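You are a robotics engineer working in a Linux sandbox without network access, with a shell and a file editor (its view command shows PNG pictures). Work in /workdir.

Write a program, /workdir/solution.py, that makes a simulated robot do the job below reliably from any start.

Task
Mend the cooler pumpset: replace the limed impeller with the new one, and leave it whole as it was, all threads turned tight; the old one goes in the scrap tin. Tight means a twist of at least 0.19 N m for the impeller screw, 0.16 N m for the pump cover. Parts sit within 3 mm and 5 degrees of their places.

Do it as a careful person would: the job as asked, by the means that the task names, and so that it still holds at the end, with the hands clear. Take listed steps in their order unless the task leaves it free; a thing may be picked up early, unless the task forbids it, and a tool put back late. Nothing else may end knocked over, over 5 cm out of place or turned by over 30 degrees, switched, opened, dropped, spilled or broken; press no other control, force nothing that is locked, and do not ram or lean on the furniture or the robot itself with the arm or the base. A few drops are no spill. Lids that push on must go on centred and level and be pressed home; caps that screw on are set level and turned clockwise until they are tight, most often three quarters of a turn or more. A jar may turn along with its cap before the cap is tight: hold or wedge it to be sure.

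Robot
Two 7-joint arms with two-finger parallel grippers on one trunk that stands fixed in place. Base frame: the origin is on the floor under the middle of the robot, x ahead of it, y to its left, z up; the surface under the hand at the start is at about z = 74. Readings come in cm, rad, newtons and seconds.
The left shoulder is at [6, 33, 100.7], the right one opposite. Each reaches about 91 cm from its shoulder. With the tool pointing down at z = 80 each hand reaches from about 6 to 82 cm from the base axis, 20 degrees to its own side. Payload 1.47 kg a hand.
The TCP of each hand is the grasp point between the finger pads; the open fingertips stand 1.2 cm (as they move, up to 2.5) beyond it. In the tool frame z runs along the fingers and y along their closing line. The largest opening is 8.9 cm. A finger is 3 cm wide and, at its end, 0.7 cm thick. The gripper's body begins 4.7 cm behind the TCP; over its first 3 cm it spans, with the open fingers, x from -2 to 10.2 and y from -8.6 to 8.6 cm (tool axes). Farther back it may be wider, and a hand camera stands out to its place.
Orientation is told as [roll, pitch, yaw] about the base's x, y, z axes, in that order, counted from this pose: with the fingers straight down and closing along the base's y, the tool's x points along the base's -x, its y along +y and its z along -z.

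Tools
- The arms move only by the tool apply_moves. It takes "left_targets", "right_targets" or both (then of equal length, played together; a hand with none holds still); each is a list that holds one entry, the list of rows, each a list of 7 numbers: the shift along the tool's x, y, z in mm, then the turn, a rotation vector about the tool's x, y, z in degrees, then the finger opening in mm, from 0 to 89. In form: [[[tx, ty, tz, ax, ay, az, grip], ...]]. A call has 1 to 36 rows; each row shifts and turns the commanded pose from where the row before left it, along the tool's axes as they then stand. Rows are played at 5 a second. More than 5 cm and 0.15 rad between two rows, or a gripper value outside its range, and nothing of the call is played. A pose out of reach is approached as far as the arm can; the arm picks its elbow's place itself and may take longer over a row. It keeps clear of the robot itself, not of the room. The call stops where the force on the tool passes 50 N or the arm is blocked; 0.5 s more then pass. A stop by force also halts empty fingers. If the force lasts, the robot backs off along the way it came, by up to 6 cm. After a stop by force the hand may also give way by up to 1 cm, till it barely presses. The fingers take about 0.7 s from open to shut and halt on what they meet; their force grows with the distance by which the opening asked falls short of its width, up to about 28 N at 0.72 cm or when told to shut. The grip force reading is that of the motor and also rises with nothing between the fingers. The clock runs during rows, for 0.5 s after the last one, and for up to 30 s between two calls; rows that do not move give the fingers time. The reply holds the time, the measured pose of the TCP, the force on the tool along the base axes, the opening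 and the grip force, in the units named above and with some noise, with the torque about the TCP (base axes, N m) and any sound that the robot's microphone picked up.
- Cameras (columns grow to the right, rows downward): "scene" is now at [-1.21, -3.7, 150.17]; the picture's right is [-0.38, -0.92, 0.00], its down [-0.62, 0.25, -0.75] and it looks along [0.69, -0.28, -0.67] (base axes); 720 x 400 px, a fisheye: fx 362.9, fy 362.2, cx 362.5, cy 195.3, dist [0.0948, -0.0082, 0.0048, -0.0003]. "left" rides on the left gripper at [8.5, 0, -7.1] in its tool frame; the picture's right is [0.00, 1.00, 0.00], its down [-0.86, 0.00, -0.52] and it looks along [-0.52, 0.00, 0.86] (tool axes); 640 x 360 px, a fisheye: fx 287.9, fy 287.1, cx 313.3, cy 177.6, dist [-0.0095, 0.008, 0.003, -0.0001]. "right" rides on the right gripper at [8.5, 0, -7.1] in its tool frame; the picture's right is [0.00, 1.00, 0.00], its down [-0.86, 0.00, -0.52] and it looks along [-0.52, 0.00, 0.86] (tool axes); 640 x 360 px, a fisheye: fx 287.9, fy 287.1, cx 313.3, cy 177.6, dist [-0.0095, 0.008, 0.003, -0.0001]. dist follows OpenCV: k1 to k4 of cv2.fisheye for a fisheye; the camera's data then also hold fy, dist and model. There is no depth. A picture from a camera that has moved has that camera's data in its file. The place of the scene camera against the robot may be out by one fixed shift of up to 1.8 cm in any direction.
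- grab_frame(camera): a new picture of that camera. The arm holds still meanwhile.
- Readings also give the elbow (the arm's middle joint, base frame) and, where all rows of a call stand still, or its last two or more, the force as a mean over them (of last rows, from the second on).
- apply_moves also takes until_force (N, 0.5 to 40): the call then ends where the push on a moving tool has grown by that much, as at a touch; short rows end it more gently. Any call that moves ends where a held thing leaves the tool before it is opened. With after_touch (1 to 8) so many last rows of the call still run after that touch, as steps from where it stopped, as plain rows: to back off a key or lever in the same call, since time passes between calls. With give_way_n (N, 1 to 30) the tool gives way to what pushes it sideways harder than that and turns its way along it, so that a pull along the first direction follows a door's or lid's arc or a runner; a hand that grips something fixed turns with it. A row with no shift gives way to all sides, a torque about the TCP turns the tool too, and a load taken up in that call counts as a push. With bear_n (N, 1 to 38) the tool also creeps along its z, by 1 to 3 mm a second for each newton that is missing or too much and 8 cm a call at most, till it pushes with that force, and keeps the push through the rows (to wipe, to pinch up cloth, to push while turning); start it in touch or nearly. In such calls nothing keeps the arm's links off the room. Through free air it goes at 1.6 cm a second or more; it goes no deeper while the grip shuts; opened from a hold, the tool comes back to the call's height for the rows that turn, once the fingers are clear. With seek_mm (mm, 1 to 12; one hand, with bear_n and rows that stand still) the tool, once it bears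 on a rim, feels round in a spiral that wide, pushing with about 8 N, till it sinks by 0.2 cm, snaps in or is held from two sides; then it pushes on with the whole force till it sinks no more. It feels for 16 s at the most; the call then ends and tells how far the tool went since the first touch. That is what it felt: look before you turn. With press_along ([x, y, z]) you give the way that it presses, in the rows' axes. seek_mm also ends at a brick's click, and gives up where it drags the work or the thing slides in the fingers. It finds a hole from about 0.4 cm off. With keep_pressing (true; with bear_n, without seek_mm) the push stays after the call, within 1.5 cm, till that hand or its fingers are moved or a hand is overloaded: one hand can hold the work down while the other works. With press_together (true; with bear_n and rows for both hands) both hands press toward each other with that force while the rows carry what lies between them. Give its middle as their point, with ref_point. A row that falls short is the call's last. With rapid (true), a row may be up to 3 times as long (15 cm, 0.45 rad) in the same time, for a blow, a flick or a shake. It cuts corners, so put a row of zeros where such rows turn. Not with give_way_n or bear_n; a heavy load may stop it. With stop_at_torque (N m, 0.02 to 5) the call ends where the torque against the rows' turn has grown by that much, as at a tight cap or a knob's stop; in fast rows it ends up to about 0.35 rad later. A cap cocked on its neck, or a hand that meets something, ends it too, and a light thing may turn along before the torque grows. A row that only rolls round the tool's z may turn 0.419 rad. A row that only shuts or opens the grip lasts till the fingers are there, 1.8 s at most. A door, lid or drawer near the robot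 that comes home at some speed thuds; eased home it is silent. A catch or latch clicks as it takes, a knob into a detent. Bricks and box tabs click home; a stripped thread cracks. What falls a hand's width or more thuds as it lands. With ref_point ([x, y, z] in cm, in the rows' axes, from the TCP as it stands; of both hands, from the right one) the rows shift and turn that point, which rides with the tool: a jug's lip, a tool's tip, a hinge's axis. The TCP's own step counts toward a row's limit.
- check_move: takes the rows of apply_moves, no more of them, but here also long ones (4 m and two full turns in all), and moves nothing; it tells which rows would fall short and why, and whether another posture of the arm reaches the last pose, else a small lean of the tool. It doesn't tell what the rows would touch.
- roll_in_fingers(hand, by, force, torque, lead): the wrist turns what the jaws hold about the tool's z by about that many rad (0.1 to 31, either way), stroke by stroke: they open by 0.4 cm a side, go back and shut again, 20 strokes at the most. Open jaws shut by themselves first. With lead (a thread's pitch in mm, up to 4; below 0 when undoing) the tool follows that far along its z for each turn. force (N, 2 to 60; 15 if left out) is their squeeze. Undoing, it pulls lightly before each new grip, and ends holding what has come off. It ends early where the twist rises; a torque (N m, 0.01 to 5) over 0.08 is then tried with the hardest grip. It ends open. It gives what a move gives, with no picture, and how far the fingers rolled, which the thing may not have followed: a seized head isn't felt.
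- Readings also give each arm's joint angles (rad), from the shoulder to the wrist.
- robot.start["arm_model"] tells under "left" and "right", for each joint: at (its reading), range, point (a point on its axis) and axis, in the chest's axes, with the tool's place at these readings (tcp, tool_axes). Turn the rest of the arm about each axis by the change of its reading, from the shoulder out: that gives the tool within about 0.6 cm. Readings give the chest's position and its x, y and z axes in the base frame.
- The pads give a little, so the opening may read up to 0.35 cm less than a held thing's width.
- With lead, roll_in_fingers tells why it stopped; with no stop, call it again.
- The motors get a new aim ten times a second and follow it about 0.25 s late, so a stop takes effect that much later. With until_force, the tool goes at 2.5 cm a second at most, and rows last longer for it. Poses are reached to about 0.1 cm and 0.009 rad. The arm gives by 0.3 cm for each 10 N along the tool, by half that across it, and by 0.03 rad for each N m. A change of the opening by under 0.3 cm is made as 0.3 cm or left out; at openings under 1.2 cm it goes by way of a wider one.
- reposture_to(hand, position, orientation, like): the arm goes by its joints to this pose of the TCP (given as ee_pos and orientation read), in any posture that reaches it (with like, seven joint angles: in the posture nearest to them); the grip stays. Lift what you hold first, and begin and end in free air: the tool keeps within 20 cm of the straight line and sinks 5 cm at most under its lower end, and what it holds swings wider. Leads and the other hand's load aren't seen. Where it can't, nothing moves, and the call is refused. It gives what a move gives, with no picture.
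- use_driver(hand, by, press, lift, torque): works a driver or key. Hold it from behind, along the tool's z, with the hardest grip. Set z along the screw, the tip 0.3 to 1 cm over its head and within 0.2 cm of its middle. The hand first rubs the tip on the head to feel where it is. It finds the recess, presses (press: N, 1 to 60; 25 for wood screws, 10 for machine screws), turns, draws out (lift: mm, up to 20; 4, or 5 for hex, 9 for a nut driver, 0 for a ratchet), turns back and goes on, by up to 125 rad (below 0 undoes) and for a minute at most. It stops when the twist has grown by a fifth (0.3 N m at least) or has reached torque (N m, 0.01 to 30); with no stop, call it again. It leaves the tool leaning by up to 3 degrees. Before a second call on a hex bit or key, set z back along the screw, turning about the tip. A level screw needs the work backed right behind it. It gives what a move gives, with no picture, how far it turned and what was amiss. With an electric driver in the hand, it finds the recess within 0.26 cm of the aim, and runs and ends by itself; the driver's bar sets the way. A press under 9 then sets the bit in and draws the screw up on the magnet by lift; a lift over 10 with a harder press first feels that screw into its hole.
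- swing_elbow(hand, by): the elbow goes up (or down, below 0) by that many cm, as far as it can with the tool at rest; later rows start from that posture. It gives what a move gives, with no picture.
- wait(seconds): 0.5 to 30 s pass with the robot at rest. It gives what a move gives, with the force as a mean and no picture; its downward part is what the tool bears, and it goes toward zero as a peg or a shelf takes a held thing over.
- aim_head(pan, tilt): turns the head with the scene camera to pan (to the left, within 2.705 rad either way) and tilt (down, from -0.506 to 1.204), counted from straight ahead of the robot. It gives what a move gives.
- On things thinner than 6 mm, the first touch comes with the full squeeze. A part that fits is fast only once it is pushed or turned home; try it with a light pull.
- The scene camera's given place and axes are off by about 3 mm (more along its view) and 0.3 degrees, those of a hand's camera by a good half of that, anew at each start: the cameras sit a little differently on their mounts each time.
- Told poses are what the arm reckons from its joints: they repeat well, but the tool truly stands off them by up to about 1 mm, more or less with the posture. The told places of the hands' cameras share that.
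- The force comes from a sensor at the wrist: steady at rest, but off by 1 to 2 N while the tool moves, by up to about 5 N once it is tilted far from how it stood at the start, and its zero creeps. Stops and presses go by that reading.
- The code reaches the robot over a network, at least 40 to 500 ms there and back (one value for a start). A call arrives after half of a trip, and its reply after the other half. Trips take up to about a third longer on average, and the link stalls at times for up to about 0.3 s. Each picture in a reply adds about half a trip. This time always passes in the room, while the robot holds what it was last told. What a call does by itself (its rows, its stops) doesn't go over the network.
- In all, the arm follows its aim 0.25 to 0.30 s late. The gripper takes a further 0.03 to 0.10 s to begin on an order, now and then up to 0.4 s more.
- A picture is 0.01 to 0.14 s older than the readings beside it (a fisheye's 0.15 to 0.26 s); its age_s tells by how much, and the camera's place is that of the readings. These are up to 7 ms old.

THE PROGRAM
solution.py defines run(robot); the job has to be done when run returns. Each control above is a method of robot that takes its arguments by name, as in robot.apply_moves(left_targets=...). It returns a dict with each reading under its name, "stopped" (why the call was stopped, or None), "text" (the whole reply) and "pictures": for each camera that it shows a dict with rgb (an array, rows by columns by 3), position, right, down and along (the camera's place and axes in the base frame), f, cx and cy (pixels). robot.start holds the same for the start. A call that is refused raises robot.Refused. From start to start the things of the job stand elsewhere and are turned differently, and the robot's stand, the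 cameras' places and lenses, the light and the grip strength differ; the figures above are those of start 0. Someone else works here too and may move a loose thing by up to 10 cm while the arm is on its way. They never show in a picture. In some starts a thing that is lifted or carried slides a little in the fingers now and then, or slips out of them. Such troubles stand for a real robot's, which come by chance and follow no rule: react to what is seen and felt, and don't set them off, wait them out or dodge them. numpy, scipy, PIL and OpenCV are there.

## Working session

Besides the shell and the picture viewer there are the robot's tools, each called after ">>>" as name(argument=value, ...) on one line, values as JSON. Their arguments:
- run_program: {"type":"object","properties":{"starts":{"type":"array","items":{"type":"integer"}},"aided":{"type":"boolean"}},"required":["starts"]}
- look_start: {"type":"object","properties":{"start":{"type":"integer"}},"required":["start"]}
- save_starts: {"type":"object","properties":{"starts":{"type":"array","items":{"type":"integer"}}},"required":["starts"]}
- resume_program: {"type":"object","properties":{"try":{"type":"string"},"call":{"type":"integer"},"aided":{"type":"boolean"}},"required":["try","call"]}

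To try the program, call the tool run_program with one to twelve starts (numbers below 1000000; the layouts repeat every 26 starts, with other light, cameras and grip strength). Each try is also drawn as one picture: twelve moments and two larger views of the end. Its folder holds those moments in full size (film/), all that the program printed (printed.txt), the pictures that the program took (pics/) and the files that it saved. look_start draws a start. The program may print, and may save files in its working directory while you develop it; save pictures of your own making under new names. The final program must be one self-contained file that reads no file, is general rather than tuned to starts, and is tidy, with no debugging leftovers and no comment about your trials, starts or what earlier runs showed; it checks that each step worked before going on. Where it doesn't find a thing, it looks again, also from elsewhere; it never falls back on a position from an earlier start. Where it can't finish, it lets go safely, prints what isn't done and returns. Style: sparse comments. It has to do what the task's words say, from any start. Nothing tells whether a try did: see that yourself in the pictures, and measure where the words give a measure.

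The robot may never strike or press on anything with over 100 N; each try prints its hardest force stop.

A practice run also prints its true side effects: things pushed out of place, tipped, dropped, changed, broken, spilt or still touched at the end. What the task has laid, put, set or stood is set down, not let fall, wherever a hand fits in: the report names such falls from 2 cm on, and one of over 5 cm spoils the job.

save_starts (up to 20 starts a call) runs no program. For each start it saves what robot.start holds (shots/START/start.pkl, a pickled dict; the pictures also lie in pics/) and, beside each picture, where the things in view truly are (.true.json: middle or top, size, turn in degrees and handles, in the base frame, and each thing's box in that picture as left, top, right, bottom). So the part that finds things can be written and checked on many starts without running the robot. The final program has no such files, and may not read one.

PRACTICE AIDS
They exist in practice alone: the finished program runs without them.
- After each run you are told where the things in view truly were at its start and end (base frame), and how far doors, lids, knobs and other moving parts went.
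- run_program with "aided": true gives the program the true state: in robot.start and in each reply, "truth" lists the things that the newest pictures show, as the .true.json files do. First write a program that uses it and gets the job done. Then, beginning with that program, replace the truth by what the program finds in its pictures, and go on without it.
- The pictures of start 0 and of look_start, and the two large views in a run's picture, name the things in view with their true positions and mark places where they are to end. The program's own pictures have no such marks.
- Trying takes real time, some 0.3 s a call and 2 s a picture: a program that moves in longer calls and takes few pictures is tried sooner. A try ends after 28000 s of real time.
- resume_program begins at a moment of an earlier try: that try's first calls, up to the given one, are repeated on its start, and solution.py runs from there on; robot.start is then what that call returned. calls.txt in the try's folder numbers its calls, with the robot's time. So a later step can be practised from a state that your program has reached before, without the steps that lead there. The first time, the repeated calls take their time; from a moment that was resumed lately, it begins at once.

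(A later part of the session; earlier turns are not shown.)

```bash
cd /workdir; cat src/a_vision.py
```

```text
"""Replace the impeller of the cooler pumpset. Lengths are in cm, angles in degrees."""
from contextlib import suppress
from dataclasses import dataclass, field, replace
from itertools import product

import cv2
import numpy as np
from scipy.spatial.transform import Rotation

TABLE = 74.0
UP = np.array([0.0, 0.0, 1.0])
BENCH = ((28.0, 84.0), (-58.0, 58.0))


class Trouble(Exception):
    pass


def unit(v):
    return v / (np.linalg.norm(v, axis=-1, keepdims=True) + 1e-9)


def apart(a, b):
    return float(np.hypot(a[0] - b[0], a[1] - b[1]))


def heading(angle):
    return np.array([np.cos(np.radians(angle)), np.sin(np.radians(angle)), 0.0])


def circle(count):
    return np.array([heading(angle) for angle in np.linspace(0, 360, count, endpoint=False)])


def spokes(axis, count):
    across = unit(np.cross(axis, [0.6, 0.7, 0.01]))
    return circle(count) @ np.array([across, np.cross(axis, across), axis])


def ramp(v, zero, one):
    return np.clip((v - zero) / (one - zero), 0, 1)


def beyond_corner(a, b):
    return np.where((a > 0) & (b > 0), np.hypot(a, b), np.maximum(a, b))


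def smooth(image, pixels):
    return cv2.GaussianBlur(image, (0, 0), pixels)


class View:
    """A fisheye picture with its colours taken relative to the grey bench."""

    def __init__(self, picture, hidden=()):
        self.cam = picture
        self.eye = np.array(picture['position'], float)
        self.axes = np.array([picture['right'], picture['down'], picture['along']], float)
        rgb = smooth(np.asarray(picture['rgb'], np.float32), 0.8)
        rows, cols = rgb.shape[:2]
        v, u = np.mgrid[:rows, :cols]
        self.seen = np.float32(np.hypot(u - picture['cx'], v - picture['cy']) < 1.07 * picture['f'])
        self.seen = self.without(hidden)
        bench = grid(BENCH, 2.0, TABLE)
        tones = self.sample(rgb, bench)[self.sample(self.seen, bench) > 0.9]
        if len(tones) < 20:
            tones = rgb[self.seen > 0]
        level = tones.sum(1)
        self.rgb = rgb / np.median(tones[level >= 0.5 * np.percentile(level, 75)], 0)
        self.tone, self.masks = np.log(self.rgb.mean(2) + 0.05), {}

    def project(self, points):
        x, y, z = np.moveaxis((points - self.eye) @ self.axes.T, -1, 0)
        r = np.hypot(x, y) + 1e-9
        t = np.arctan2(r, z)
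        d = t * np.polyval([*self.cam['dist'][::-1], 1.0], np.minimum(t * t, 2.5)) / r
        return np.stack([self.cam['cx'] + self.cam['f'] * d * x, self.cam['cy'] + self.cam['fy'] * d * y], -1)

    def sample(self, image, points):
        uv = np.float32(self.project(points)).reshape(-1, 2)
        padded = np.resize(uv, (len(uv) // 512 + 1, 512, 2))
        values = cv2.remap(image, padded, None, cv2.INTER_LINEAR).reshape(-1, *image.shape[2:])
        return values[:len(uv)].reshape(*points.shape[:-1], *image.shape[2:])

    def without(self, hulls):
        seen = self.seen.copy()
        for points in hulls:
            cv2.fillConvexPoly(seen, cv2.convexHull(np.int32(self.project(points))), 0)
        return seen

    def subtract(self, earlier, hulls):
        """Keeps only what has changed since an earlier view from the same place, outside the hulls."""
        ground = grid(around(self.eye, 40), 4.0, TABLE)
        ground = ground[self.sample(self.seen, ground) > 0.9]
        warp = cv2.findHomography(earlier.project(ground), self.project(ground))[0]
        old, new = np.log(cv2.warpPerspective(earlier.rgb, warp, self.seen.shape[::-1]) + 0.05), np.log(self.rgb + 0.05)
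        low, high, kept = cv2.erode(old, None), cv2.dilate(old, None), self.without(hulls)
        change = (new - np.clip(new, low, high)) * ramp(smooth(kept, 7), 0.7, 1.0)[..., None]
        self.tone = np.mean(change / (1 + 15 * smooth(high - low, 2.5)), 2)
        self.masks = {'grey': self.seen, 'beige': self.mask('beige') * ramp(smooth(abs(change).max(2), 1.5), 0.02, 0.06)}
        return self

    def blur(self, points):
        return np.linalg.norm(self.eye - points.mean(0)) / self.cam['f']

    def mask(self, colour):
        if colour not in self.masks:
            r, g, b = np.moveaxis(self.rgb + 0.02, -1, 0)
            rg, gb, rb = (r - g) / (r + g), (g - b) / (g + b), (r - b) / (r + b)
            level = (r + g + b) / 3
            terms = {
                'blue': [(rb, -0.12, -0.28), (gb, -0.04, -0.12)],
                'orange': [(rg, 0.17, 0.25), (gb, 0.17, 0.3)],
                'red': [(rg, 0.18, 0.3), (gb, 0.24, 0.14)],
                'yellow': [(gb, 0.2, 0.3), (rg, 0.13, 0.09), (rg, -0.08, -0.02), (g, 0.4, 0.6)],
                'black': [(level, 0.58, 0.42), (abs(rb), 0.25, 0.15), (abs(rg), 0.2, 0.1)],
                'beige': [(rb, 0.035, 0.075), (rb, 0.32, 0.24), (rg, 0.14, 0.09)],
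                'grey': [(abs(rb), 0.09, 0.05), (abs(rg), 0.07, 0.04), (level, 0.3, 0.45), (level, 2.0, 1.7)],
            }[colour]
            self.masks[colour] = np.float32(np.min([ramp(*term) for term in terms], 0))
        return self.masks[colour]

    def match(self, colour, rings, feet, slack, axes=UP):
        """How well a turned body with these (radius, height) rings fills its outline in this colour."""
        radii, heights = np.array(rings, float).T
        feet, axes = feet[:, None], np.broadcast_to(axes, feet.shape)[:, None]
        middle = feet + heights.mean() * axes
        sight = unit(middle - self.eye)
        across = unit(np.cross(sight, axes + 1e-4))
        angle = (np.arange(20)[:, None] + 0.5) * np.pi / 10
        normal = np.cos(angle) * across + np.sin(angle) * np.cross(across, sight)
        along = np.sum(normal * axes, -1, keepdims=True)
        radial = normal - along * axes
        ring = np.argmax(heights * along + radii * np.linalg.norm(radial, axis=-1, keepdims=True), -1)[..., None]
        edge = feet + heights[ring] * axes + radii[ring] * unit(radial)
        points = np.stack([edge - slack * normal, 0.55 * edge + 0.45 * middle, edge + slack * normal])
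        seen = self.sample(self.seen, points).min(0)
        inner, core, outer = self.sample(self.mask(colour), points)
        return np.sum(seen * (0.6 * inner + 0.4 * core - outer), 1) / np.maximum(seen.sum(1), 13)


def grid(area, step, z):
    x, y = np.meshgrid(*(np.arange(low, high + step / 2, step) for low, high in area))
    return np.stack([x.ravel(), y.ravel(), np.full(x.size, z)], -1)


def around(point, radius):
    return [(c - radius, c + radius) for c in point[:2]]


def within(points, centre, radius):
    return np.linalg.norm((points - centre)[:, :2], axis=1) < radius


def cube(area, step, low, high):
    return np.vstack([grid(area, step, z) for z in np.arange(low, high, step)])


@dataclass(eq=False)
class Part:
    """A turned body. Its heights count from its foot, that of its seat on the pump from the bench."""
    name: str
    outline: list  # convex, as rings of radius and height
    looks: list  # colours, each with the rings that it fills
    middle: float = 0.0  # where it is gripped when it lies on its side
    width: float = 0.0  # between the fingers, when it is gripped from above
    grip: float = 0.0  # height of the TCP then
    seat: float = 0.0
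    entry: float = 0.0  # how far it slides onto the pump
    rest: float = 0.0  # how much of that is thread
    thread: float = 0.0
    least: float = 0.45  # the score from which it counts as found
    state: str = 'laid'  # or 'fitted', 'held', 'riding', 'lost'
    at: np.ndarray = None

    def __post_init__(self):
        self.radius, self.height = map(float, np.max(self.outline, 0))
        widening, rise = np.diff(self.outline, axis=0).T
        self.rests = np.append([0, 180], np.degrees(np.arctan2(rise, widening)))

    def sink(self, upright):
        """How far the part reaches below its foot, by the upward component of its axis."""
        radii, heights = np.array(self.outline).T
        upright = np.clip(upright, -1, 1)[..., None]
        return np.max(radii * np.sqrt(1 - upright ** 2) - heights * upright, -1)

    def hull(self, foot, axis=UP):
        return np.vstack([foot + height * axis + radius * spokes(axis, 12) for radius, height in self.outline])

    def lose(self, near, why):
        self.state, self.at = 'lost', near
        return Trouble(why)

    def fit(self, views, area, z):
        """The best place for the upright part in the area, and its score."""
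        step = 0.25 * self.radius
        for slack in (1.1 * step, 0.6 * step, 0.4 * step):
            feet = grid(area, step, z)
            slack = max(slack, *(view.blur(feet) for view in views))
            scores = np.sort([view.match(*self.looks[0], feet, slack) for view in views], 0)[-2:].mean(0)
            best = feet[np.argmax(scores)]
            area, step = around(best, step), step / 4
        return best, float(scores.max())

    def locate(self, views, points, count):
        """Foot, axis and score of the part in any attitude about one of the points, as the best views show it."""
        colour, rings = self.looks[0]
        hits = np.sort([view.sample(view.mask(colour) * view.seen, points) for view in views], 0)[-min(count, 2)]
        if hits.max(initial=0) < 0.25:
            return None, None, 0.0
        random, height = np.random.default_rng(0), np.mean(rings, 0)[1]
        tilts, bearings = np.radians(random.choice(self.rests, 8000)), random.uniform(0, 2 * np.pi, 8000)
        poses = np.column_stack([random.choice(points[hits >= hits.max() / 2], 8000), np.sin(tilts) * np.cos(bearings),
                                 np.sin(tilts) * np.sin(bearings), np.cos(tilts)])
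        blur = max(view.blur(poses[:, :3]) for view in views)
        for spread in (0.4, 0.3, 0.2, 0.14, 0.1, 0.06, 0.03, 0.0):
            axes = unit(poses[:, 3:])
            tilts = np.degrees(np.arccos(axes[:, 2]))
            rests = self.rests[abs(tilts[:, None] - self.rests).argmin(1)]
            aloft = poses[:, 2] - height * axes[:, 2] - self.sink(axes[:, 2]) - TABLE
            resting = (aloft < 0.9) & (abs(tilts - rests) < 12)
            tilts = np.radians(np.where(resting, rests, tilts))[:, None]
            poses[:, 3:] = axes = np.sin(tilts) * unit(axes * [1, 1, 0]) + np.cos(tilts) * UP
            poses[:, 2] = np.where(aloft < 0.9, TABLE + self.sink(axes[:, 2]) + height * axes[:, 2], poses[:, 2])
            feet = poses[:, :3] - height * axes
            slack = max((0.06 + 0.5 * spread) * self.radius, blur)
            each = [np.mean([view.match(*look, feet, slack, axes) for look in self.looks], 0) for view in views]
            scores = np.sort(each, 0)[-count:].mean(0) * np.where(resting, 1.0, 0.85)
            best = np.argsort(-scores)[:80]
            scatter = random.normal(size=(80, 30, 6)) * spread * np.repeat([0.5 * self.radius, 0.6], 3)
            poses = np.vstack([poses[best], *(poses[best, None] + scatter)])
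        return feet[best[0]], axes[best[0]], float(scores[best[0]])


class Screw(Part):
    """Bright steel has no colour of its own: it shows as a speck on the bare bench, and its attitude by its edges."""
    LYING = 0.6  # about how high its middle is above what it lies on

    def locate(self, views, points, count):
        scores, ring = [], points + 2.4 * circle(12)[:, None]
        for view in views:
            pixel = view.blur(points)
            detail = smooth(view.tone, 0.12 / pixel) - smooth(view.tone, 0.6 / pixel)
            detail = np.sqrt(smooth(detail ** 2, 0.45 / pixel))
            busy = np.sort(view.sample(detail, ring), 0)[8]
            bare = np.minimum(view.sample(view.mask('grey'), ring).mean(0),
                              view.sample(smooth(view.mask('grey'), 0.7 / pixel), points) + 0.1)
            speck = view.sample(detail * view.seen, points) / (3 * busy + 0.02)
            scores.append(speck * ramp(bare, 0.35, 0.65))
        scores = np.sqrt(np.sort(scores, 0)[-2:].prod(0))
        return points[np.argmax(scores)] - self.middle * UP, UP, float(scores.max())

    def edges(self, view, flange, axis):
        """Points and tangents of the flange, head and shank, as far as the flange does not hide them."""
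        sight = unit(flange - view.eye)
        across, ring = unit(np.cross(sight, axis)), spokes(axis, 24)
        shank = [height * axis + side * across for height in np.linspace(-1.05, -0.1, 8) for side in (-0.18, 0.18)]
        points = np.vstack([0.8 * ring, 0.38 * ring[::2] + 0.34 * axis, shank])
        tangents = np.vstack([np.cross(axis, ring), np.cross(axis, ring[::2]), np.tile(axis, (16, 1))])
        behind = points @ axis / (sight @ axis)
        shown = (behind < 0.01) | (np.linalg.norm(points - behind[:, None] * sight, axis=1) > 0.8)
        return flange + points[shown], tangents[shown]

    def attitude(self, views):
        """Foot, axis and score of the resting attitude whose edges best follow the grain of the pictures."""
        shifts, grains, options = grid(around(np.zeros(2), 1.8), 0.1, 0.0), [], []
        for view in views:
            tone = view.tone - smooth(view.tone, 1.5)
            slope = cv2.Sobel(tone, -1, 1, 0) + 1j * cv2.Sobel(tone, -1, 0, 1)
            grain = slope ** 2 / (abs(slope) + 1e-9) / (abs(slope) + 0.24) * view.seen
            grains.append(np.float32(np.dstack([grain.real, grain.imag])))
        for (tilt, weight), toward in product([(0, 0.09), (61, 0.125), (133, 0.1), (180, 0.1)], circle(36)):
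            axis = np.array([toward, UP]).T @ heading(90 - tilt)[:2]
            flange, score = self.at + (self.sink(axis[2]) + self.middle * axis[2] - self.LYING) * UP, 0
            for view, grain in zip(views, grains):
                points, tangents = self.edges(view, flange, axis)
                pixels = view.project(points)
                runs = (view.project(points + 0.01 * tangents) - pixels) @ [1, 1j] * 100 * view.blur(points)
                normals = -runs ** 2 / (abs(runs) + 1e-9)
                moved = np.float32(pixels + (view.project(flange + shifts) - view.project(flange))[:, None])
                fits = (cv2.remap(grain, moved, None, cv2.INTER_LINEAR) @ [1, -1j] @ normals).real.reshape(37, 37)
                score += weight * (cv2.dilate(fits, None) + 0.2 * fits - 0.1 * abs(runs).sum())
            # Once it leans on its head it rocks onto it at a touch.
            axis = unit(axis - 3 * UP * (tilt > 90))
            options.append((flange + shifts[score.argmax()] - self.middle * axis, axis, float(score.max())))
        return max(options, key=lambda option: option[2])


def make_parts():
    cage = [(3.45, 0.0), (3.45, 6.0), (1.4, 7.6)]
    cap = [(2.8, 0.0), (2.8, 2.0), (1.5, 3.8)]
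    vanes = [(1.85, 0.0), (1.85, 0.3), (0.92, 2.8)]
    bolt = [(0.2, 0.0), (0.8, 1.12), (0.8, 1.2), (0.44, 1.6)]
    handle = [('yellow', [(1.7, 8.4), (1.2, 9.2)]), ('black', [(1.2, 5.0), (1.65, 6.6), (1.7, 8.2)]),
              ('yellow', [(1.4, 4.25), (1.3, 4.9)])]
    return (
        Part('strainer', cage, [('blue', cage)], middle=3.5, width=2.8, grip=8.65, seat=13.5, entry=4.0,
             least=0.38, state='fitted'),
        Part('cover', cap, [('black', cap)], middle=1.4, width=5.56, grip=2.7, seat=14.7, entry=2.0,
             rest=0.6, thread=0.3, state='fitted'),
        Part('limed impeller', vanes, [('beige', vanes)], middle=1.0, width=1.87, grip=4.15, seat=14.9, entry=3.1,
             state='fitted'),
        Part('new impeller', vanes, [('orange', vanes)], middle=1.0, width=1.82, grip=4.15, seat=14.9, entry=3.1,
             least=0.3),
        Screw('screw', bolt, [], middle=1.16, width=0.88, grip=3.68, seat=16.6, entry=1.4,
              rest=0.5, thread=0.08, least=0.6, state='fitted'),
        Part('screwdriver', [(0.2, 0.0), (1.85, 9.35)], handle, middle=7.0, width=3.25, grip=7.19, entry=4.5,
             least=0.2),
        Part('scrap tin', [(7.0, 0.0), (8.0, 3.2)], [('red', [(5.8, 0.0), (6.2, 3.2)])]),
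    )


def tip_reach(opening):
    return float(np.interp(opening, [0, 1.5, 3.0, 6.0, 8.9], [2.44, 2.51, 2.5, 2.12, 1.22]))


def finger_hulls(opening):
    """Point sets in the tool frame whose hulls cover the fingers and their links."""
    tip, half = tip_reach(opening), opening / 2
    finger = [(half - 0.2, tip + 0.2), (half + 1.0, tip + 0.2), (half - 0.2, tip - 6.5), (half + 2.2, tip - 6.5)]
    link = [(half, tip - 5.0), (half + 3.2, tip - 5.0), (half + 4.2, tip - 8.0), (0.5, -7.0)]
    return [np.array([(x, side * y, z) for x in (-1.7, 1.7) for y, z in outline])
            for side in (-1, 1) for outline in (finger, link)]
```

```bash
cd /workdir; cat src/b_arm.py
```

```text
@dataclass
class Pose:
    """TCP place, turn about the vertical (not wrapped) and a level rotation vector that tilts the tool."""
    p: np.ndarray
    yaw: float
    tilt: np.ndarray = field(default_factory=lambda: np.zeros(3))

    @property
    def axes(self):
        turn = Rotation.from_rotvec(self.tilt, degrees=True) * Rotation.from_euler('z', self.yaw, degrees=True)
        return turn.as_matrix() * [-1, 1, -1]

    def beyond(self, length):
        return self.p + length * self.axes[:, 2]

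    def placing(self, offset, point):
        """The same attitude, with the point at that offset in the tool frame."""
        return replace(self, p=point - self.axes @ offset)

    def raised(self, height):
        return replace(self, p=self.p + height * UP)

    def toward(self, other, share):
        return Pose(*(a + share * (b - a) for a, b in zip(vars(self).values(), vars(other).values())))

    def share(self, goal, now):
        """How much of the way to the goal lies behind the third pose."""
        way, gone = (np.append(pose.p - self.p, 0.05 * (pose.yaw - self.yaw)) for pose in (goal, now))
        return gone @ way / (way @ way + 1e-9)

    def to_base(self, points):
        return points @ self.axes.T + self.p


def pitched(yaw, pitch):
    """An attitude with the fingers closing level and the hand leaning toward its camera's side."""
    return Pose(np.zeros(3), yaw, -pitch * heading(yaw + 90))


class Load:
    """How a part lies in the hand. The slant of its axis counts from the hand's, toward the camera."""

    def __init__(self, part, pose, foot, axis=UP):
        self.part, self.yaw = part, pose.yaw
        self.foot = (foot - pose.p) @ pose.axes * [1, 0, 1]
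        x, y, z = axis @ pose.axes
        self.slant, self.skew = np.degrees(np.arctan2(x + 1e-6, -z)), abs(y)

    def balls(self):
        points = self.part.hull(self.foot, np.array([np.sin(np.radians(self.slant)), 0, -np.cos(np.radians(self.slant))]))
        return np.column_stack([points, np.zeros(len(points))])


def hand_balls(opening):
    """Balls in the tool frame that cover the hand, as rows of x, y, z, radius; the first eight are the fingers."""
    half = opening / 2
    finger = [(-0.8, half + 0.3, 1.8, 0.7), (0.8, half + 0.3, 1.8, 0.7), (0, half + 0.7, -1.0, 1.6),
              (0, half + 1.9, -4.5, 2.2), (0, 2.5, -10.0, 4.0)]
    return np.array([(x, side * y, z, r) for x, y, z, r in finger for side in (-1, 1)]
                    + [(0, 0, -16, 4.8), (0, 0, -24, 6.5), (8.5, 0, -7.0, 2.6), (5, 0, -10, 2.2)])


class Link:
    """The robot, with its latest readings."""

    def __init__(self, robot):
        self.robot, self.last = robot, robot.start

    def call(self, name, **arguments):
        try:
            reply = getattr(self.robot, name)(**arguments)
        except self.robot.Refused as refusal:
            raise Trouble(f'{name} was refused: {refusal}')
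        if 'left_ee_pos' in reply:
            self.last = reply
        return reply

    def picture(self, camera):
        return self.call('grab_frame', camera=camera)['pictures'][camera]


class Arm:
    REACH = 64.4

    def __init__(self, link, name):
        self.link, self.name = link, name
        self.side = 1 if name == 'left' else -1
        self.shoulder = np.array([6.0, 33.0 * self.side, 100.7])
        self.opening = min(self.width, 8.9)
        self.load, self.parked, self.mishaps = None, False, []
        self.resync()

    def read(self, key):
        return np.array(self.link.last[f'{self.name}_{key}'], float)

    @property
    def width(self):
        return float(self.read('grip_width'))

    @property
    def z(self):
        return float(self.read('ee_pos')[2])

    @property
    def hang(self):
        return float(np.linalg.norm(self.load.foot)) if self.load else 2.5

    @property
    def pose(self):
        p = self.read('ee_pos')
        turn = Rotation.from_euler('xyz', self.read('orientation'))
        axis = turn.apply(UP)
        tilt = unit(np.cross(UP, axis)) * np.degrees(np.arctan2(np.hypot(*axis[:2]), axis[2]))
        yaw = (Rotation.from_rotvec(-tilt, degrees=True) * turn).as_rotvec(degrees=True)[2]
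        rough = self.bearing(p) + self.side * np.degrees(self.read('joint angles')[6] + np.pi)
        return Pose(p, yaw + 360 * round((rough - yaw) / 360), tilt)

    def resync(self):
        self.aim, self.readings = self.pose, 1

    def bearing(self, p):
        return float(np.degrees(np.arctan2(p[1] - self.shoulder[1], p[0] - self.shoulder[0])))

    def yaws(self, p):
        """The lowest and highest yaw that the last joint allows at this place."""
        return sorted(self.bearing(p) + self.side * spin for spin in (30, 330))

    def stretch(self, pose):
        """Distance from the shoulder to the wrist."""
        flange, axis = pose.beyond(-24.7), pose.axes[:, 2]
        back = self.shoulder - flange
        return float(np.linalg.norm(back - 7.6 * unit(back - axis * (back @ axis))))

    def misgiving(self, pose):
        """How near the pose comes to those in which the arm was held up."""
        mark = np.array([8.0, 0, -24.0])
        return sum(max(10 - np.linalg.norm(pose.to_base(mark) - other.to_base(mark)), 0) for other in self.mishaps)

    def strain(self, pose):
        """How far the wrist would be from where it has room: off the trunk and both shoulders, and within reach."""
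        flange, stretch = pose.beyond(-24.7), self.stretch(pose)
        return self.misgiving(pose) + max(stretch - self.REACH, 39 - stretch, 22 - flange[0],
                                          28 - apart(flange, self.shoulder * [1, -1, 1]), 0)

    def held_up(self, why):
        self.mishaps.append(self.pose)
        return Trouble(why)

    def within_reach(self, pose, reach=REACH):
        """The pose, leaned about the lowest point of hand and load as far as the reach demands."""
        outward = heading(self.bearing(pose.p) - 90)
        for lean in np.arange(0, 50, 0.5):
            leaned = replace(pose, tilt=pose.tilt + lean * outward).placing(self.hang * UP, pose.beyond(self.hang))
            if self.stretch(leaned) <= reach:
                return leaned
        raise Trouble(f'a place is out of reach of the {self.name} arm')

    def rows_between(self, a, b, step, roll):
        rolls = np.array_equal(a.tilt, b.tilt) and np.linalg.norm(b.p - a.p) < 0.3
        turn = abs(b.yaw - a.yaw) / roll if rolls else (abs(b.yaw - a.yaw) + np.linalg.norm(b.tilt - a.tilt)) / 8.0
        count = int(np.ceil(max(np.linalg.norm(b.p - a.p) / step, turn, 1)))
        poses = [a.toward(b, i / count) for i in range(count + 1)]
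        rows = []
        for first, second in zip(poses, poses[1:]):
            turn = Rotation.from_matrix(first.axes.T @ second.axes).as_rotvec(degrees=True)
            shift = 10 * (second.p - first.p) @ first.axes
            rows.append([float(v) for v in (*shift, *turn * [not rolls, not rolls, 1], 10 * self.opening)])
        return rows

    def go(self, *moves, step=4.0, roll=23.5, empty=False, **options):
        """Plays poses, finger openings and pauses (None); returns whether a stop that was asked for ended them."""
        start, rows = self.aim, []
        for move in moves:
            if isinstance(move, float):
                self.opening = move
                if move > 0:
                    self.load = None
            goal = move if isinstance(move, Pose) else self.aim
            rows += self.rows_between(self.aim, goal, step, roll)
            self.aim = goal
        for first in range(0, len(rows), 36):
            reply = self.link.call('apply_moves', **{f'{self.name}_targets': [rows[first:first + 36]]}, **options)
            if reply['stopped'] or 'out of reach' in reply['text']:
                self.aim = start.toward(self.aim, start.share(self.aim, self.pose))
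                break
        self.follow('bear_n' in options)
        self.check_load()
        if 'out of reach' in reply['text'] or reply['stopped'] and not options and not empty:
            self.resync()
            raise self.held_up(f'the {self.name} arm did not get where it should')
        return bool(reply['stopped'])

    def follow(self, lost):
        """Draws the reckoned aim toward the readings, which scatter about it by the joints' friction."""
        pose = self.pose
        pushed = np.linalg.norm(self.read('force')) > 2.0
        if lost or np.linalg.norm(pose.p - self.aim.p) > (4.0 if pushed else 0.6):
            self.resync()
        elif not pushed and abs(pose.yaw - self.aim.yaw) < 2.0:
            self.readings += 1
            self.aim = self.aim.toward(pose, max(1 / self.readings, 0.15))

    def check_load(self):
        if self.load and self.width < 0.4 * self.load.part.width:
            part, self.load = self.load.part, None
            raise part.lose(np.append(self.pose.p[:2], TABLE + 2), f'the {part.name} slipped out of the fingers')

    def holds(self, width):
        return abs(self.width - width) < 0.25

    def release(self, *moves):
        self.go(min(self.width + 1.6, 8.9), *moves, step=2.0)

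    def lower(self, goal, force=3.0, step=0.15, past=0.0, short=0.2):
        """Goes down till it is at the goal or meets something; returns how far above the goal it ended."""
        for _ in range(4):
            before = self.z
            met = self.go(goal.raised(-past), step=step, until_force=force)
            pressed = np.linalg.norm(self.read('force')) > force + 3.0
            if not met or pressed or self.z < goal.p[2] + short or self.z > before - 0.06:
                break
        return self.z - goal.p[2]

    @property
    def twisted(self):
        joints = self.read('joint angles')
        return abs(joints[0]) > 2.2 or abs(joints[2]) > 1.6

    def unwind(self, pose):
        """Goes to the pose by the joints, with the elbow in the arm's upright plane."""
        bearing, out = self.bearing(pose.p), (apart(pose.p, self.shoulder) - 47) / 17
        like = [np.radians(-self.side * bearing), 0.8 * out, 0, 1.7 - 0.7 * out, 0, 1.4,
                np.radians(self.side * (pose.yaw - bearing) - 180)]
        orientation = Rotation.from_matrix(pose.axes * [-1, 1, -1]).as_euler('xyz')
        self.link.call('reposture_to', hand=self.name, position=pose.p.tolist(),
                       orientation=orientation.tolist(), like=[float(v) for v in like])
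        self.resync()

    def view(self):
        pose = self.pose
        hidden = [pose.to_base(points) for points in finger_hulls(self.width)]
        return View(self.link.picture(self.name), hidden)
```

```bash
cd /workdir; cat src/c_bench.py
```

```text
class Bench:
    """Where things are, and how the hands get about between them."""

    def __init__(self, robot):
        self.link = Link(robot)
        self.arms = self.left, self.right = Arm(self.link, 'left'), Arm(self.link, 'right')
        self.parts = make_parts()
        self.strainer, self.cover, self.old, self.new, self.screw, self.driver, self.tin = self.parts
        self.pump = self.holster = self.worker = None
        self.flats = 0.0
        self.overviews, self.records, self.finds = 0, [], []

    def seat(self, part):
        return self.pump + part.seat * UP

    @property
    def turn(self):
        """How the pump's board is turned, by where the screwdriver's block stands."""
        return np.exp(1j * np.angle(complex(*(self.holster - self.pump)[:2]) / (4 - 27j)))

    def obstacles(self, but=None):
        """Upright boxes with round corners, as rows of x, y, half length, half width, radius, bottom and top."""
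        pump = [(0, 0, 0, 4.2, 0, 8.3), (0, 0, 0, 3.8, 0, 13.5), (0, 0, 0, 3.2, 0, 14.7), (0, 0, 0, 2.5, 0, 18.2)]
        spout, board = (-5.2j, 0, 1.0, 0.8, 10.5, 12.5), (0, 5.5, 8.5, 0, 0, 1.8)
        block, card = (4 - 24j, 2.0, 5.0, 0, 0, 5.0), (30 + 24j, 0, 16.0, 7.0, 0, 27.0)
        origin, turn, things = complex(*self.pump[:2]), self.turn, []
        for at, *size in [*pump, spout, board, block, card]:
            things.append(((origin + turn * at).real, (origin + turn * at).imag, *size))
        things += [(*wall[:2], 0, 0, 1.8, 0, self.tin.height) for wall in self.tin.at + 6.2 * circle(12)]
        for part in (part for part in self.parts if part not in (but, self.tin)):
            if part.state == 'fitted':
                things.append((*self.pump[:2], 0, 0, part.radius, 0, part.seat + part.height))
            elif part.state == 'laid':
                things.append((*part.at[:2], 0, 0, part.radius, 0, part.at[2] + part.height - TABLE))
            elif part.state == 'lost':
                if part.at is None or apart(part.at, self.pump) < 8:
                    things.append((*self.pump[:2], 0, 0, part.radius, 0, 18.0 + part.height))
                if part.at is not None:
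                    things.append((*part.at[:2], 0, 0, 1.2 * part.radius, 0, part.at[2] + part.radius - TABLE))
        return np.array(things) + [0, 0, 0, 0, 0, TABLE, TABLE]

    def level_gaps(self, points, things):
        away = (points[..., None, :2] - things[:, :2]) @ [1, 1j] / self.turn
        return beyond_corner(abs(away.real) - things[:, 2], abs(away.imag) - things[:, 3]) - things[:, 4]

    def gaps(self, spots, but=None):
        return self.level_gaps(spots, self.obstacles(but)).min(-1)

    def ground(self, spots, below, but):
        """The height of the highest top under each spot, of those below the given height."""
        things = self.obstacles(but)
        return np.where((self.level_gaps(spots, things) < 0) & (things[:, 6] < below), things[:, 6], TABLE).max(-1)

    def clearance(self, points, but=None):
        things, z = self.obstacles(but), points[..., 2:]
        return beyond_corner(self.level_gaps(points, things), np.maximum(things[:, 5] - z, z - things[:, 6])).min(-1)

    def room(self, pose, opening, but=None, shifts=np.zeros(3)):
        """The least gap between the hand and anything else, there and on the way down; the bench stops no finger."""
        balls = hand_balls(opening)
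        shifts = np.reshape(shifts, (-1, 3))
        shifts = np.vstack([shifts, *(shifts[[0, -1]] + height * UP for height in (3, 6, 9))])
        centres = pose.to_base(balls[:, :3]) + shifts[:, None]
        gaps = self.clearance(centres, but)
        gaps[:, 8:] = np.minimum(gaps[:, 8:], centres[:, 8:, 2] - TABLE)
        return float((gaps - balls[:, 3]).min())

    def clear_height(self, arm, pose, things):
        """The least height of the TCP, at this place and attitude, that keeps hand and load well clear."""
        balls = hand_balls(max(arm.opening, arm.width))
        if arm.load:
            balls = np.vstack([balls, arm.load.balls()])
        centres, wide = pose.to_base(balls[:, :3]), balls[:, 3:]
        tops = np.where(self.level_gaps(centres, things) < wide + 2.8, things[:, 6] + 2.8, TABLE + 4.5).max(1)
        return pose.p[2] + float(np.max(tops + wide[:, 0] - centres[:, 2]))

    def free_spot(self, arms, gap=9.0, alone=False):
        """A place on the bench that these arms reach well; what one arm alone needs goes to that arm's side."""
        spots = grid(((25 + gap, 66), (-50, 50)), 2.0, TABLE)
        reaches = [np.linalg.norm(spots[:, :2] - arm.shoulder[:2], axis=1) for arm in arms]
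        cost = (np.linalg.norm(spots - self.pump, axis=1) + 25 * np.maximum(gap - self.gaps(spots), 0)
                + sum(20 * np.maximum(reach - 72 + gap, 0) + 6 * np.maximum(50 - reach, 0) for reach in reaches)
                + alone * np.maximum(16 - arms[0].side * spots[:, 1], 0))
        return spots[np.argmin(cost)]

    def travel(self, arm, goal, step=4.0):
        """Goes to the goal with the other arm out of the way."""
        self.park(self.left if arm is self.right else self.right)
        self.cross(arm, goal, step)

    def route(self, arm, start, goal, bulge):
        """The cost and the poses of a way that bends aside by so much; a load stays as low as it can."""
        count = int(max((apart(start.p, goal.p) + abs(bulge)) / 3.0, np.linalg.norm(goal.tilt - start.tilt) / 7)) + 2
        first, last = start.yaw, goal.yaw
        if min(apart(start.p, arm.shoulder), apart(goal.p, arm.shoulder)) < 54 or bulge:
            # Near its highest yaw the arm swings its elbow out, and would twist round close by the shoulder.
            first, last = (min(pose.yaw, arm.yaws(pose.p)[1] - 60) for pose in (start, goal))
        if start.p[2] < goal.p[2]:
            first = np.clip(first, last - 7 * count, last + 7 * count)
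        else:
            last = np.clip(last, first - 7 * count, first + 7 * count)
        legs = [(start.yaw, first, 0, 0), (first, last, 0, 1), (last, goal.yaw, 1, 1)]
        marks = [np.linspace((a, begin), (b, end), count if begin < end else int(np.ceil(abs(b - a) / 23)), False)
                 for a, b, begin, end in legs]
        aside, poses = bulge * np.cross(UP, unit((goal.p - start.p) * [1, 1, 0])), []
        for yaw, share in np.vstack([*marks, (goal.yaw, 1)]):
            pose = start.toward(goal, share)
            poses.append(Pose(pose.p + aside * 4 * share * (1 - share), yaw, pose.tilt))
        places, things = np.array([pose.p for pose in poses]), self.obstacles()
        wanted = np.minimum(places[:, 2], min(start.p[2], goal.p[2]) if arm.load else np.inf)
        wanted = np.maximum(wanted, [self.clear_height(arm, pose, things) for pose in poses])
        way = np.append(0, np.cumsum(np.linalg.norm(np.diff(places[:, :2], axis=0), axis=1)))
        heights = np.max(wanted - 2.5 * np.maximum(abs(way - way[:, None]) - 2.0, 0), 1)
        poses = [pose.raised(z - pose.p[2]) for pose, z in zip(poses, heights)]
        climb = abs(np.diff([start.p[2], *heights, goal.p[2]])).sum()
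        awkward = [max(arm.strain(pose), 46 - apart(pose.p, arm.shoulder), 36 - pose.p[0]) for pose in poses]
        aloft = np.diff(way) @ (heights[1:] - heights.min()) * bool(arm.load)
        return way[-1] + climb + 0.2 * aloft + 2 * sum(awkward), poses

    def cross(self, arm, goal, step=4.0):
        """Goes over or round whatever lies in the way."""
        arm.parked = False
        if not arm.load and (arm.twisted or arm.read('joint angles')[1] < -0.5 and arm.z > 105):
            if arm.z < 104:
                arm.go(arm.within_reach(arm.aim.raised(104 - arm.z)))
            arm.unwind(self.parking(arm))
        routes = [self.route(arm, arm.aim, goal, bulge) for bulge in (0, 6, -6, 12, -12, 18, -18)]
        poses = min(routes, key=lambda route: route[0])[1]
        log('route', arm.name, arm.load and arm.load.part.name, int(np.argmin([r[0] for r in routes])), arm.aim.p.round(), goal.p.round(), [int(p.p[2]) for p in poses])
        if poses[0].p[2] > arm.aim.p[2] + 1:
            poses.insert(0, poses[0])
        if poses[-1].p[2] > goal.p[2] + 1:
            poses += [poses[-1], goal.raised(1.0)]
        arm.go(*map(arm.within_reach, [*poses, goal]), None, step=step)

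    def parking(self, arm):
        p = np.array([55.0, 54.0 * arm.side, 102.0])
        return Pose(p, np.mean(arm.yaws(p)))

    def park(self, arm):
        if not arm.parked:
            pose = self.parking(arm)
            low, high = arm.yaws(pose.p)
            self.cross(arm, replace(pose, yaw=np.clip(arm.aim.yaw, low + 30, high - 60)))
            arm.parked = True

    def overview(self):
        """Three views of the bench with both hands drawn back, each time from a little elsewhere."""
        for arm in self.arms:
            if self.holster is not None and arm.z < 108:
                self.park(arm)
        x, y, pan = [(36, 36, 0.0), (42, 40, -0.3), (42, 30, 0.3)][self.overviews % 3]
        self.overviews += 1
        for arm in self.arms:
            p = np.array([x, y * arm.side, 111.0])
            arm.unwind(Pose(p, arm.bearing(p) + 30 * arm.side, np.array([-12.0 * arm.side, -12, 0])))
            arm.parked = False
        self.link.call('aim_head', pan=pan, tilt=0.9)
        return [View(self.link.picture('scene')), self.left.view(), self.right.view()]

    def watch(self):
        """Four views of the pump's surroundings, always from the same places."""
        views = {}
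        for arm in sorted(self.arms, key=lambda one: one.parked):
            for yaw in (205 * arm.side, 285 * arm.side):
                arm.opening = 8.9
                self.travel(arm, arm.within_reach(Pose(self.pump + 27 * UP - 8 * heading(yaw), yaw)))
                views[yaw] = arm.view()
        return [views[yaw] for yaw in sorted(views)]

    def laid_hulls(self):
        return [part.hull(part.at) for part in self.parts if part.state == 'laid' and part is not self.tin]

    def record(self):
        """Pictures to compare with, should the screw or the limed impeller fall: neither has a telling colour."""
        self.records = self.records or [(view, self.laid_hulls()) for view in self.watch()]

    def changes(self):
        known = self.laid_hulls() + [self.cover.hull(self.seat(self.cover))]
        return [view.subtract(earlier, known + hulls) for view, (earlier, hulls) in zip(self.watch(), self.records)]

    def viewpoints(self, arm, part, close):
        """Poses that put the part in the middle of the hand's picture: cost, line of sight and pose."""
        camera, ray = np.array([8.5, 0, -7.1]), np.array([-0.42, 0, 0.91] if close else [-0.57, 0, 0.82])
        first, outward = arm.yaws(part.at)[0] - 10, heading(arm.bearing(part.at) - 90)
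        for spin, distance, lean in product(range(0, 280, 20), range(12 if close else 21, 42, 3), (0, 15, 30, 45)):
            pose = Pose(part.at, first + spin, lean * outward).placing(camera + distance * ray, part.at)
            low, high = arm.yaws(pose.p)
            if low - 15 < pose.yaw < high - 45 and arm.stretch(pose) <= arm.REACH:
                sight = pose.axes @ ray
                hidden = self.clearance(part.at - np.outer(np.arange(2, distance), sight), part).min() < 0.3
                fingers = pose.to_base(hand_balls(arm.opening)[:8, :3])[:, 2].min() - TABLE + 0.2
                room = min(self.room(pose, arm.opening, self.screw), fingers)
                yield distance + lean / 8 + 20 * hidden + 15 * max(2.5 - room, 0) + 2 * arm.strain(pose), sight, pose

    def look_round(self, part, close=False):
        """Three near views of the place where a part is thought to be, from different sides."""
        arm = min(self.arms, key=lambda one: abs(apart(one.shoulder, part.at) - 55) + 8 * one.parked
                  - one.side * part.at[1] / 2)
        arm.opening = 1.2 if close else 8.9
        options, poses = list(self.viewpoints(arm, part, close)), []
        for _ in range(3 * bool(options)):
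            _, taken, pose = min(options, key=lambda option: option[0])
            options = [(cost + 40 * max(0.7 - np.linalg.norm(sight - taken), 0), sight, other)
                       for cost, sight, other in options]
            poses.append(pose)
        if not poses:
            raise Trouble(f'the {part.name} is too far off')
        views = []
        for pose in sorted(poses, key=lambda one: one.yaw, reverse=bool(arm.aim.yaw > arm.yaws(part.at)[0] + 120)):
            self.travel(arm, pose)
            views.append(arm.view())
        return views

    def hiding_places(self, part):
        area, step = ((25.0, 86.0), (-60.0, 60.0)), 0.35 * part.radius
        if part is self.screw:
            points = grid(area, step, TABLE)
            points[:, 2] = self.ground(points, TABLE + 2, part) + part.LYING
            points = points[sum(np.linalg.norm(points - at, axis=1) < 1.5 for at in self.finds) + 0 * points[:, 0] < 3]
            points = points[self.clearance(points, part) > -0.3]
        else:
            points = np.vstack([cube(area, step, TABLE, TABLE + 4 + part.radius),
                                cube(around(self.pump, 7), step, TABLE + 5, TABLE + 20 + part.height),
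                                cube(around(self.holster, 4), step, TABLE + 5, TABLE + 11)])
        return points[np.hypot(points[:, 0] - 6, abs(points[:, 1]) - 33) < 84]

    def looks(self, part):
        """Ever wider views in which to seek a part: the views, how many should show it, and the circle they cover."""
        last, faint = part.at, part in (self.old, self.screw) and bool(self.records)
        compare_first = faint and (last is None or self.gaps(last, part) < 10)
        if compare_first:
            yield self.changes(), 2, self.pump, 40
        if last is not None:
            part.at = np.append(last[:2], max(last[2], self.ground(last, np.inf, part)))
            yield self.look_round(part), 3, last, 16
        if not compare_first:
            yield self.changes() if faint else self.watch(), 2, self.pump, 40
        for _ in range(3):
            views = self.overview()
            yield views, 2, self.pump, 80
            yield views[:1], 1, self.pump, 80

    def find(self, part):
        """Foot and axis of a lost part. Each likely place is checked from close by."""
        points = self.hiding_places(part)
        for views, count, centre, radius in self.looks(part):
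            for _ in range(3):
                foot, axis, score = part.locate(views, points[within(points, centre, radius)], count)
                log('find', part.name, 'changes' if radius == 40 else None if radius == 80 else centre, foot, axis, score)
                if score < part.least * (0.6 if radius > 40 else 1.0):
                    break
                part.at = lead = foot + part.middle * axis
                if part is self.screw:
                    self.finds.append(lead)
                    foot, axis, score = part.attitude(self.look_round(part, close=True))
                elif part is not self.old or radius != 40 or self.gaps(lead, part) > 4:
                    foot, axis, score = part.locate(self.look_round(part), points[within(points, lead, 8)], 3)
                log('check', part.name, lead, foot, axis, score)
                if score >= part.least:
                    part.at = foot + part.middle * axis
                    return foot, axis
                points = points[np.linalg.norm(points - lead, axis=1) > 1.5 + part.radius]
        self.finds, part.at = [], None
        raise Trouble(f'the {part.name} is not to be found')

    def sight(self, arm, part):
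        """Looks at an upright part from close by; returns whether it is still about where it was thought to be."""
        view = arm.view()
        at, score = part.fit([view], around(part.at, 12.0), part.at[2])
        log('sight', part.name, at, score)
        if score < 0.4:
            raise part.lose(part.at if part is self.tin else None, f'the {part.name} is not where it was')
        moved, part.at = apart(at, part.at), at
        if part is self.driver:
            rim, turn = np.multiply.outer([1.65, 1.75, 1.85, 1.95], circle(72)), circle(72) @ [1, 1j, 0]
            yellow = view.sample(view.mask('yellow'), at + 8.6 * UP + rim).mean(0)
            self.flats += (np.degrees(np.angle(-yellow @ turn ** 4)) / 4 - 5 - self.flats + 45) % 90 - 45
            log('flats', self.flats)
        return moved < 2.5
```

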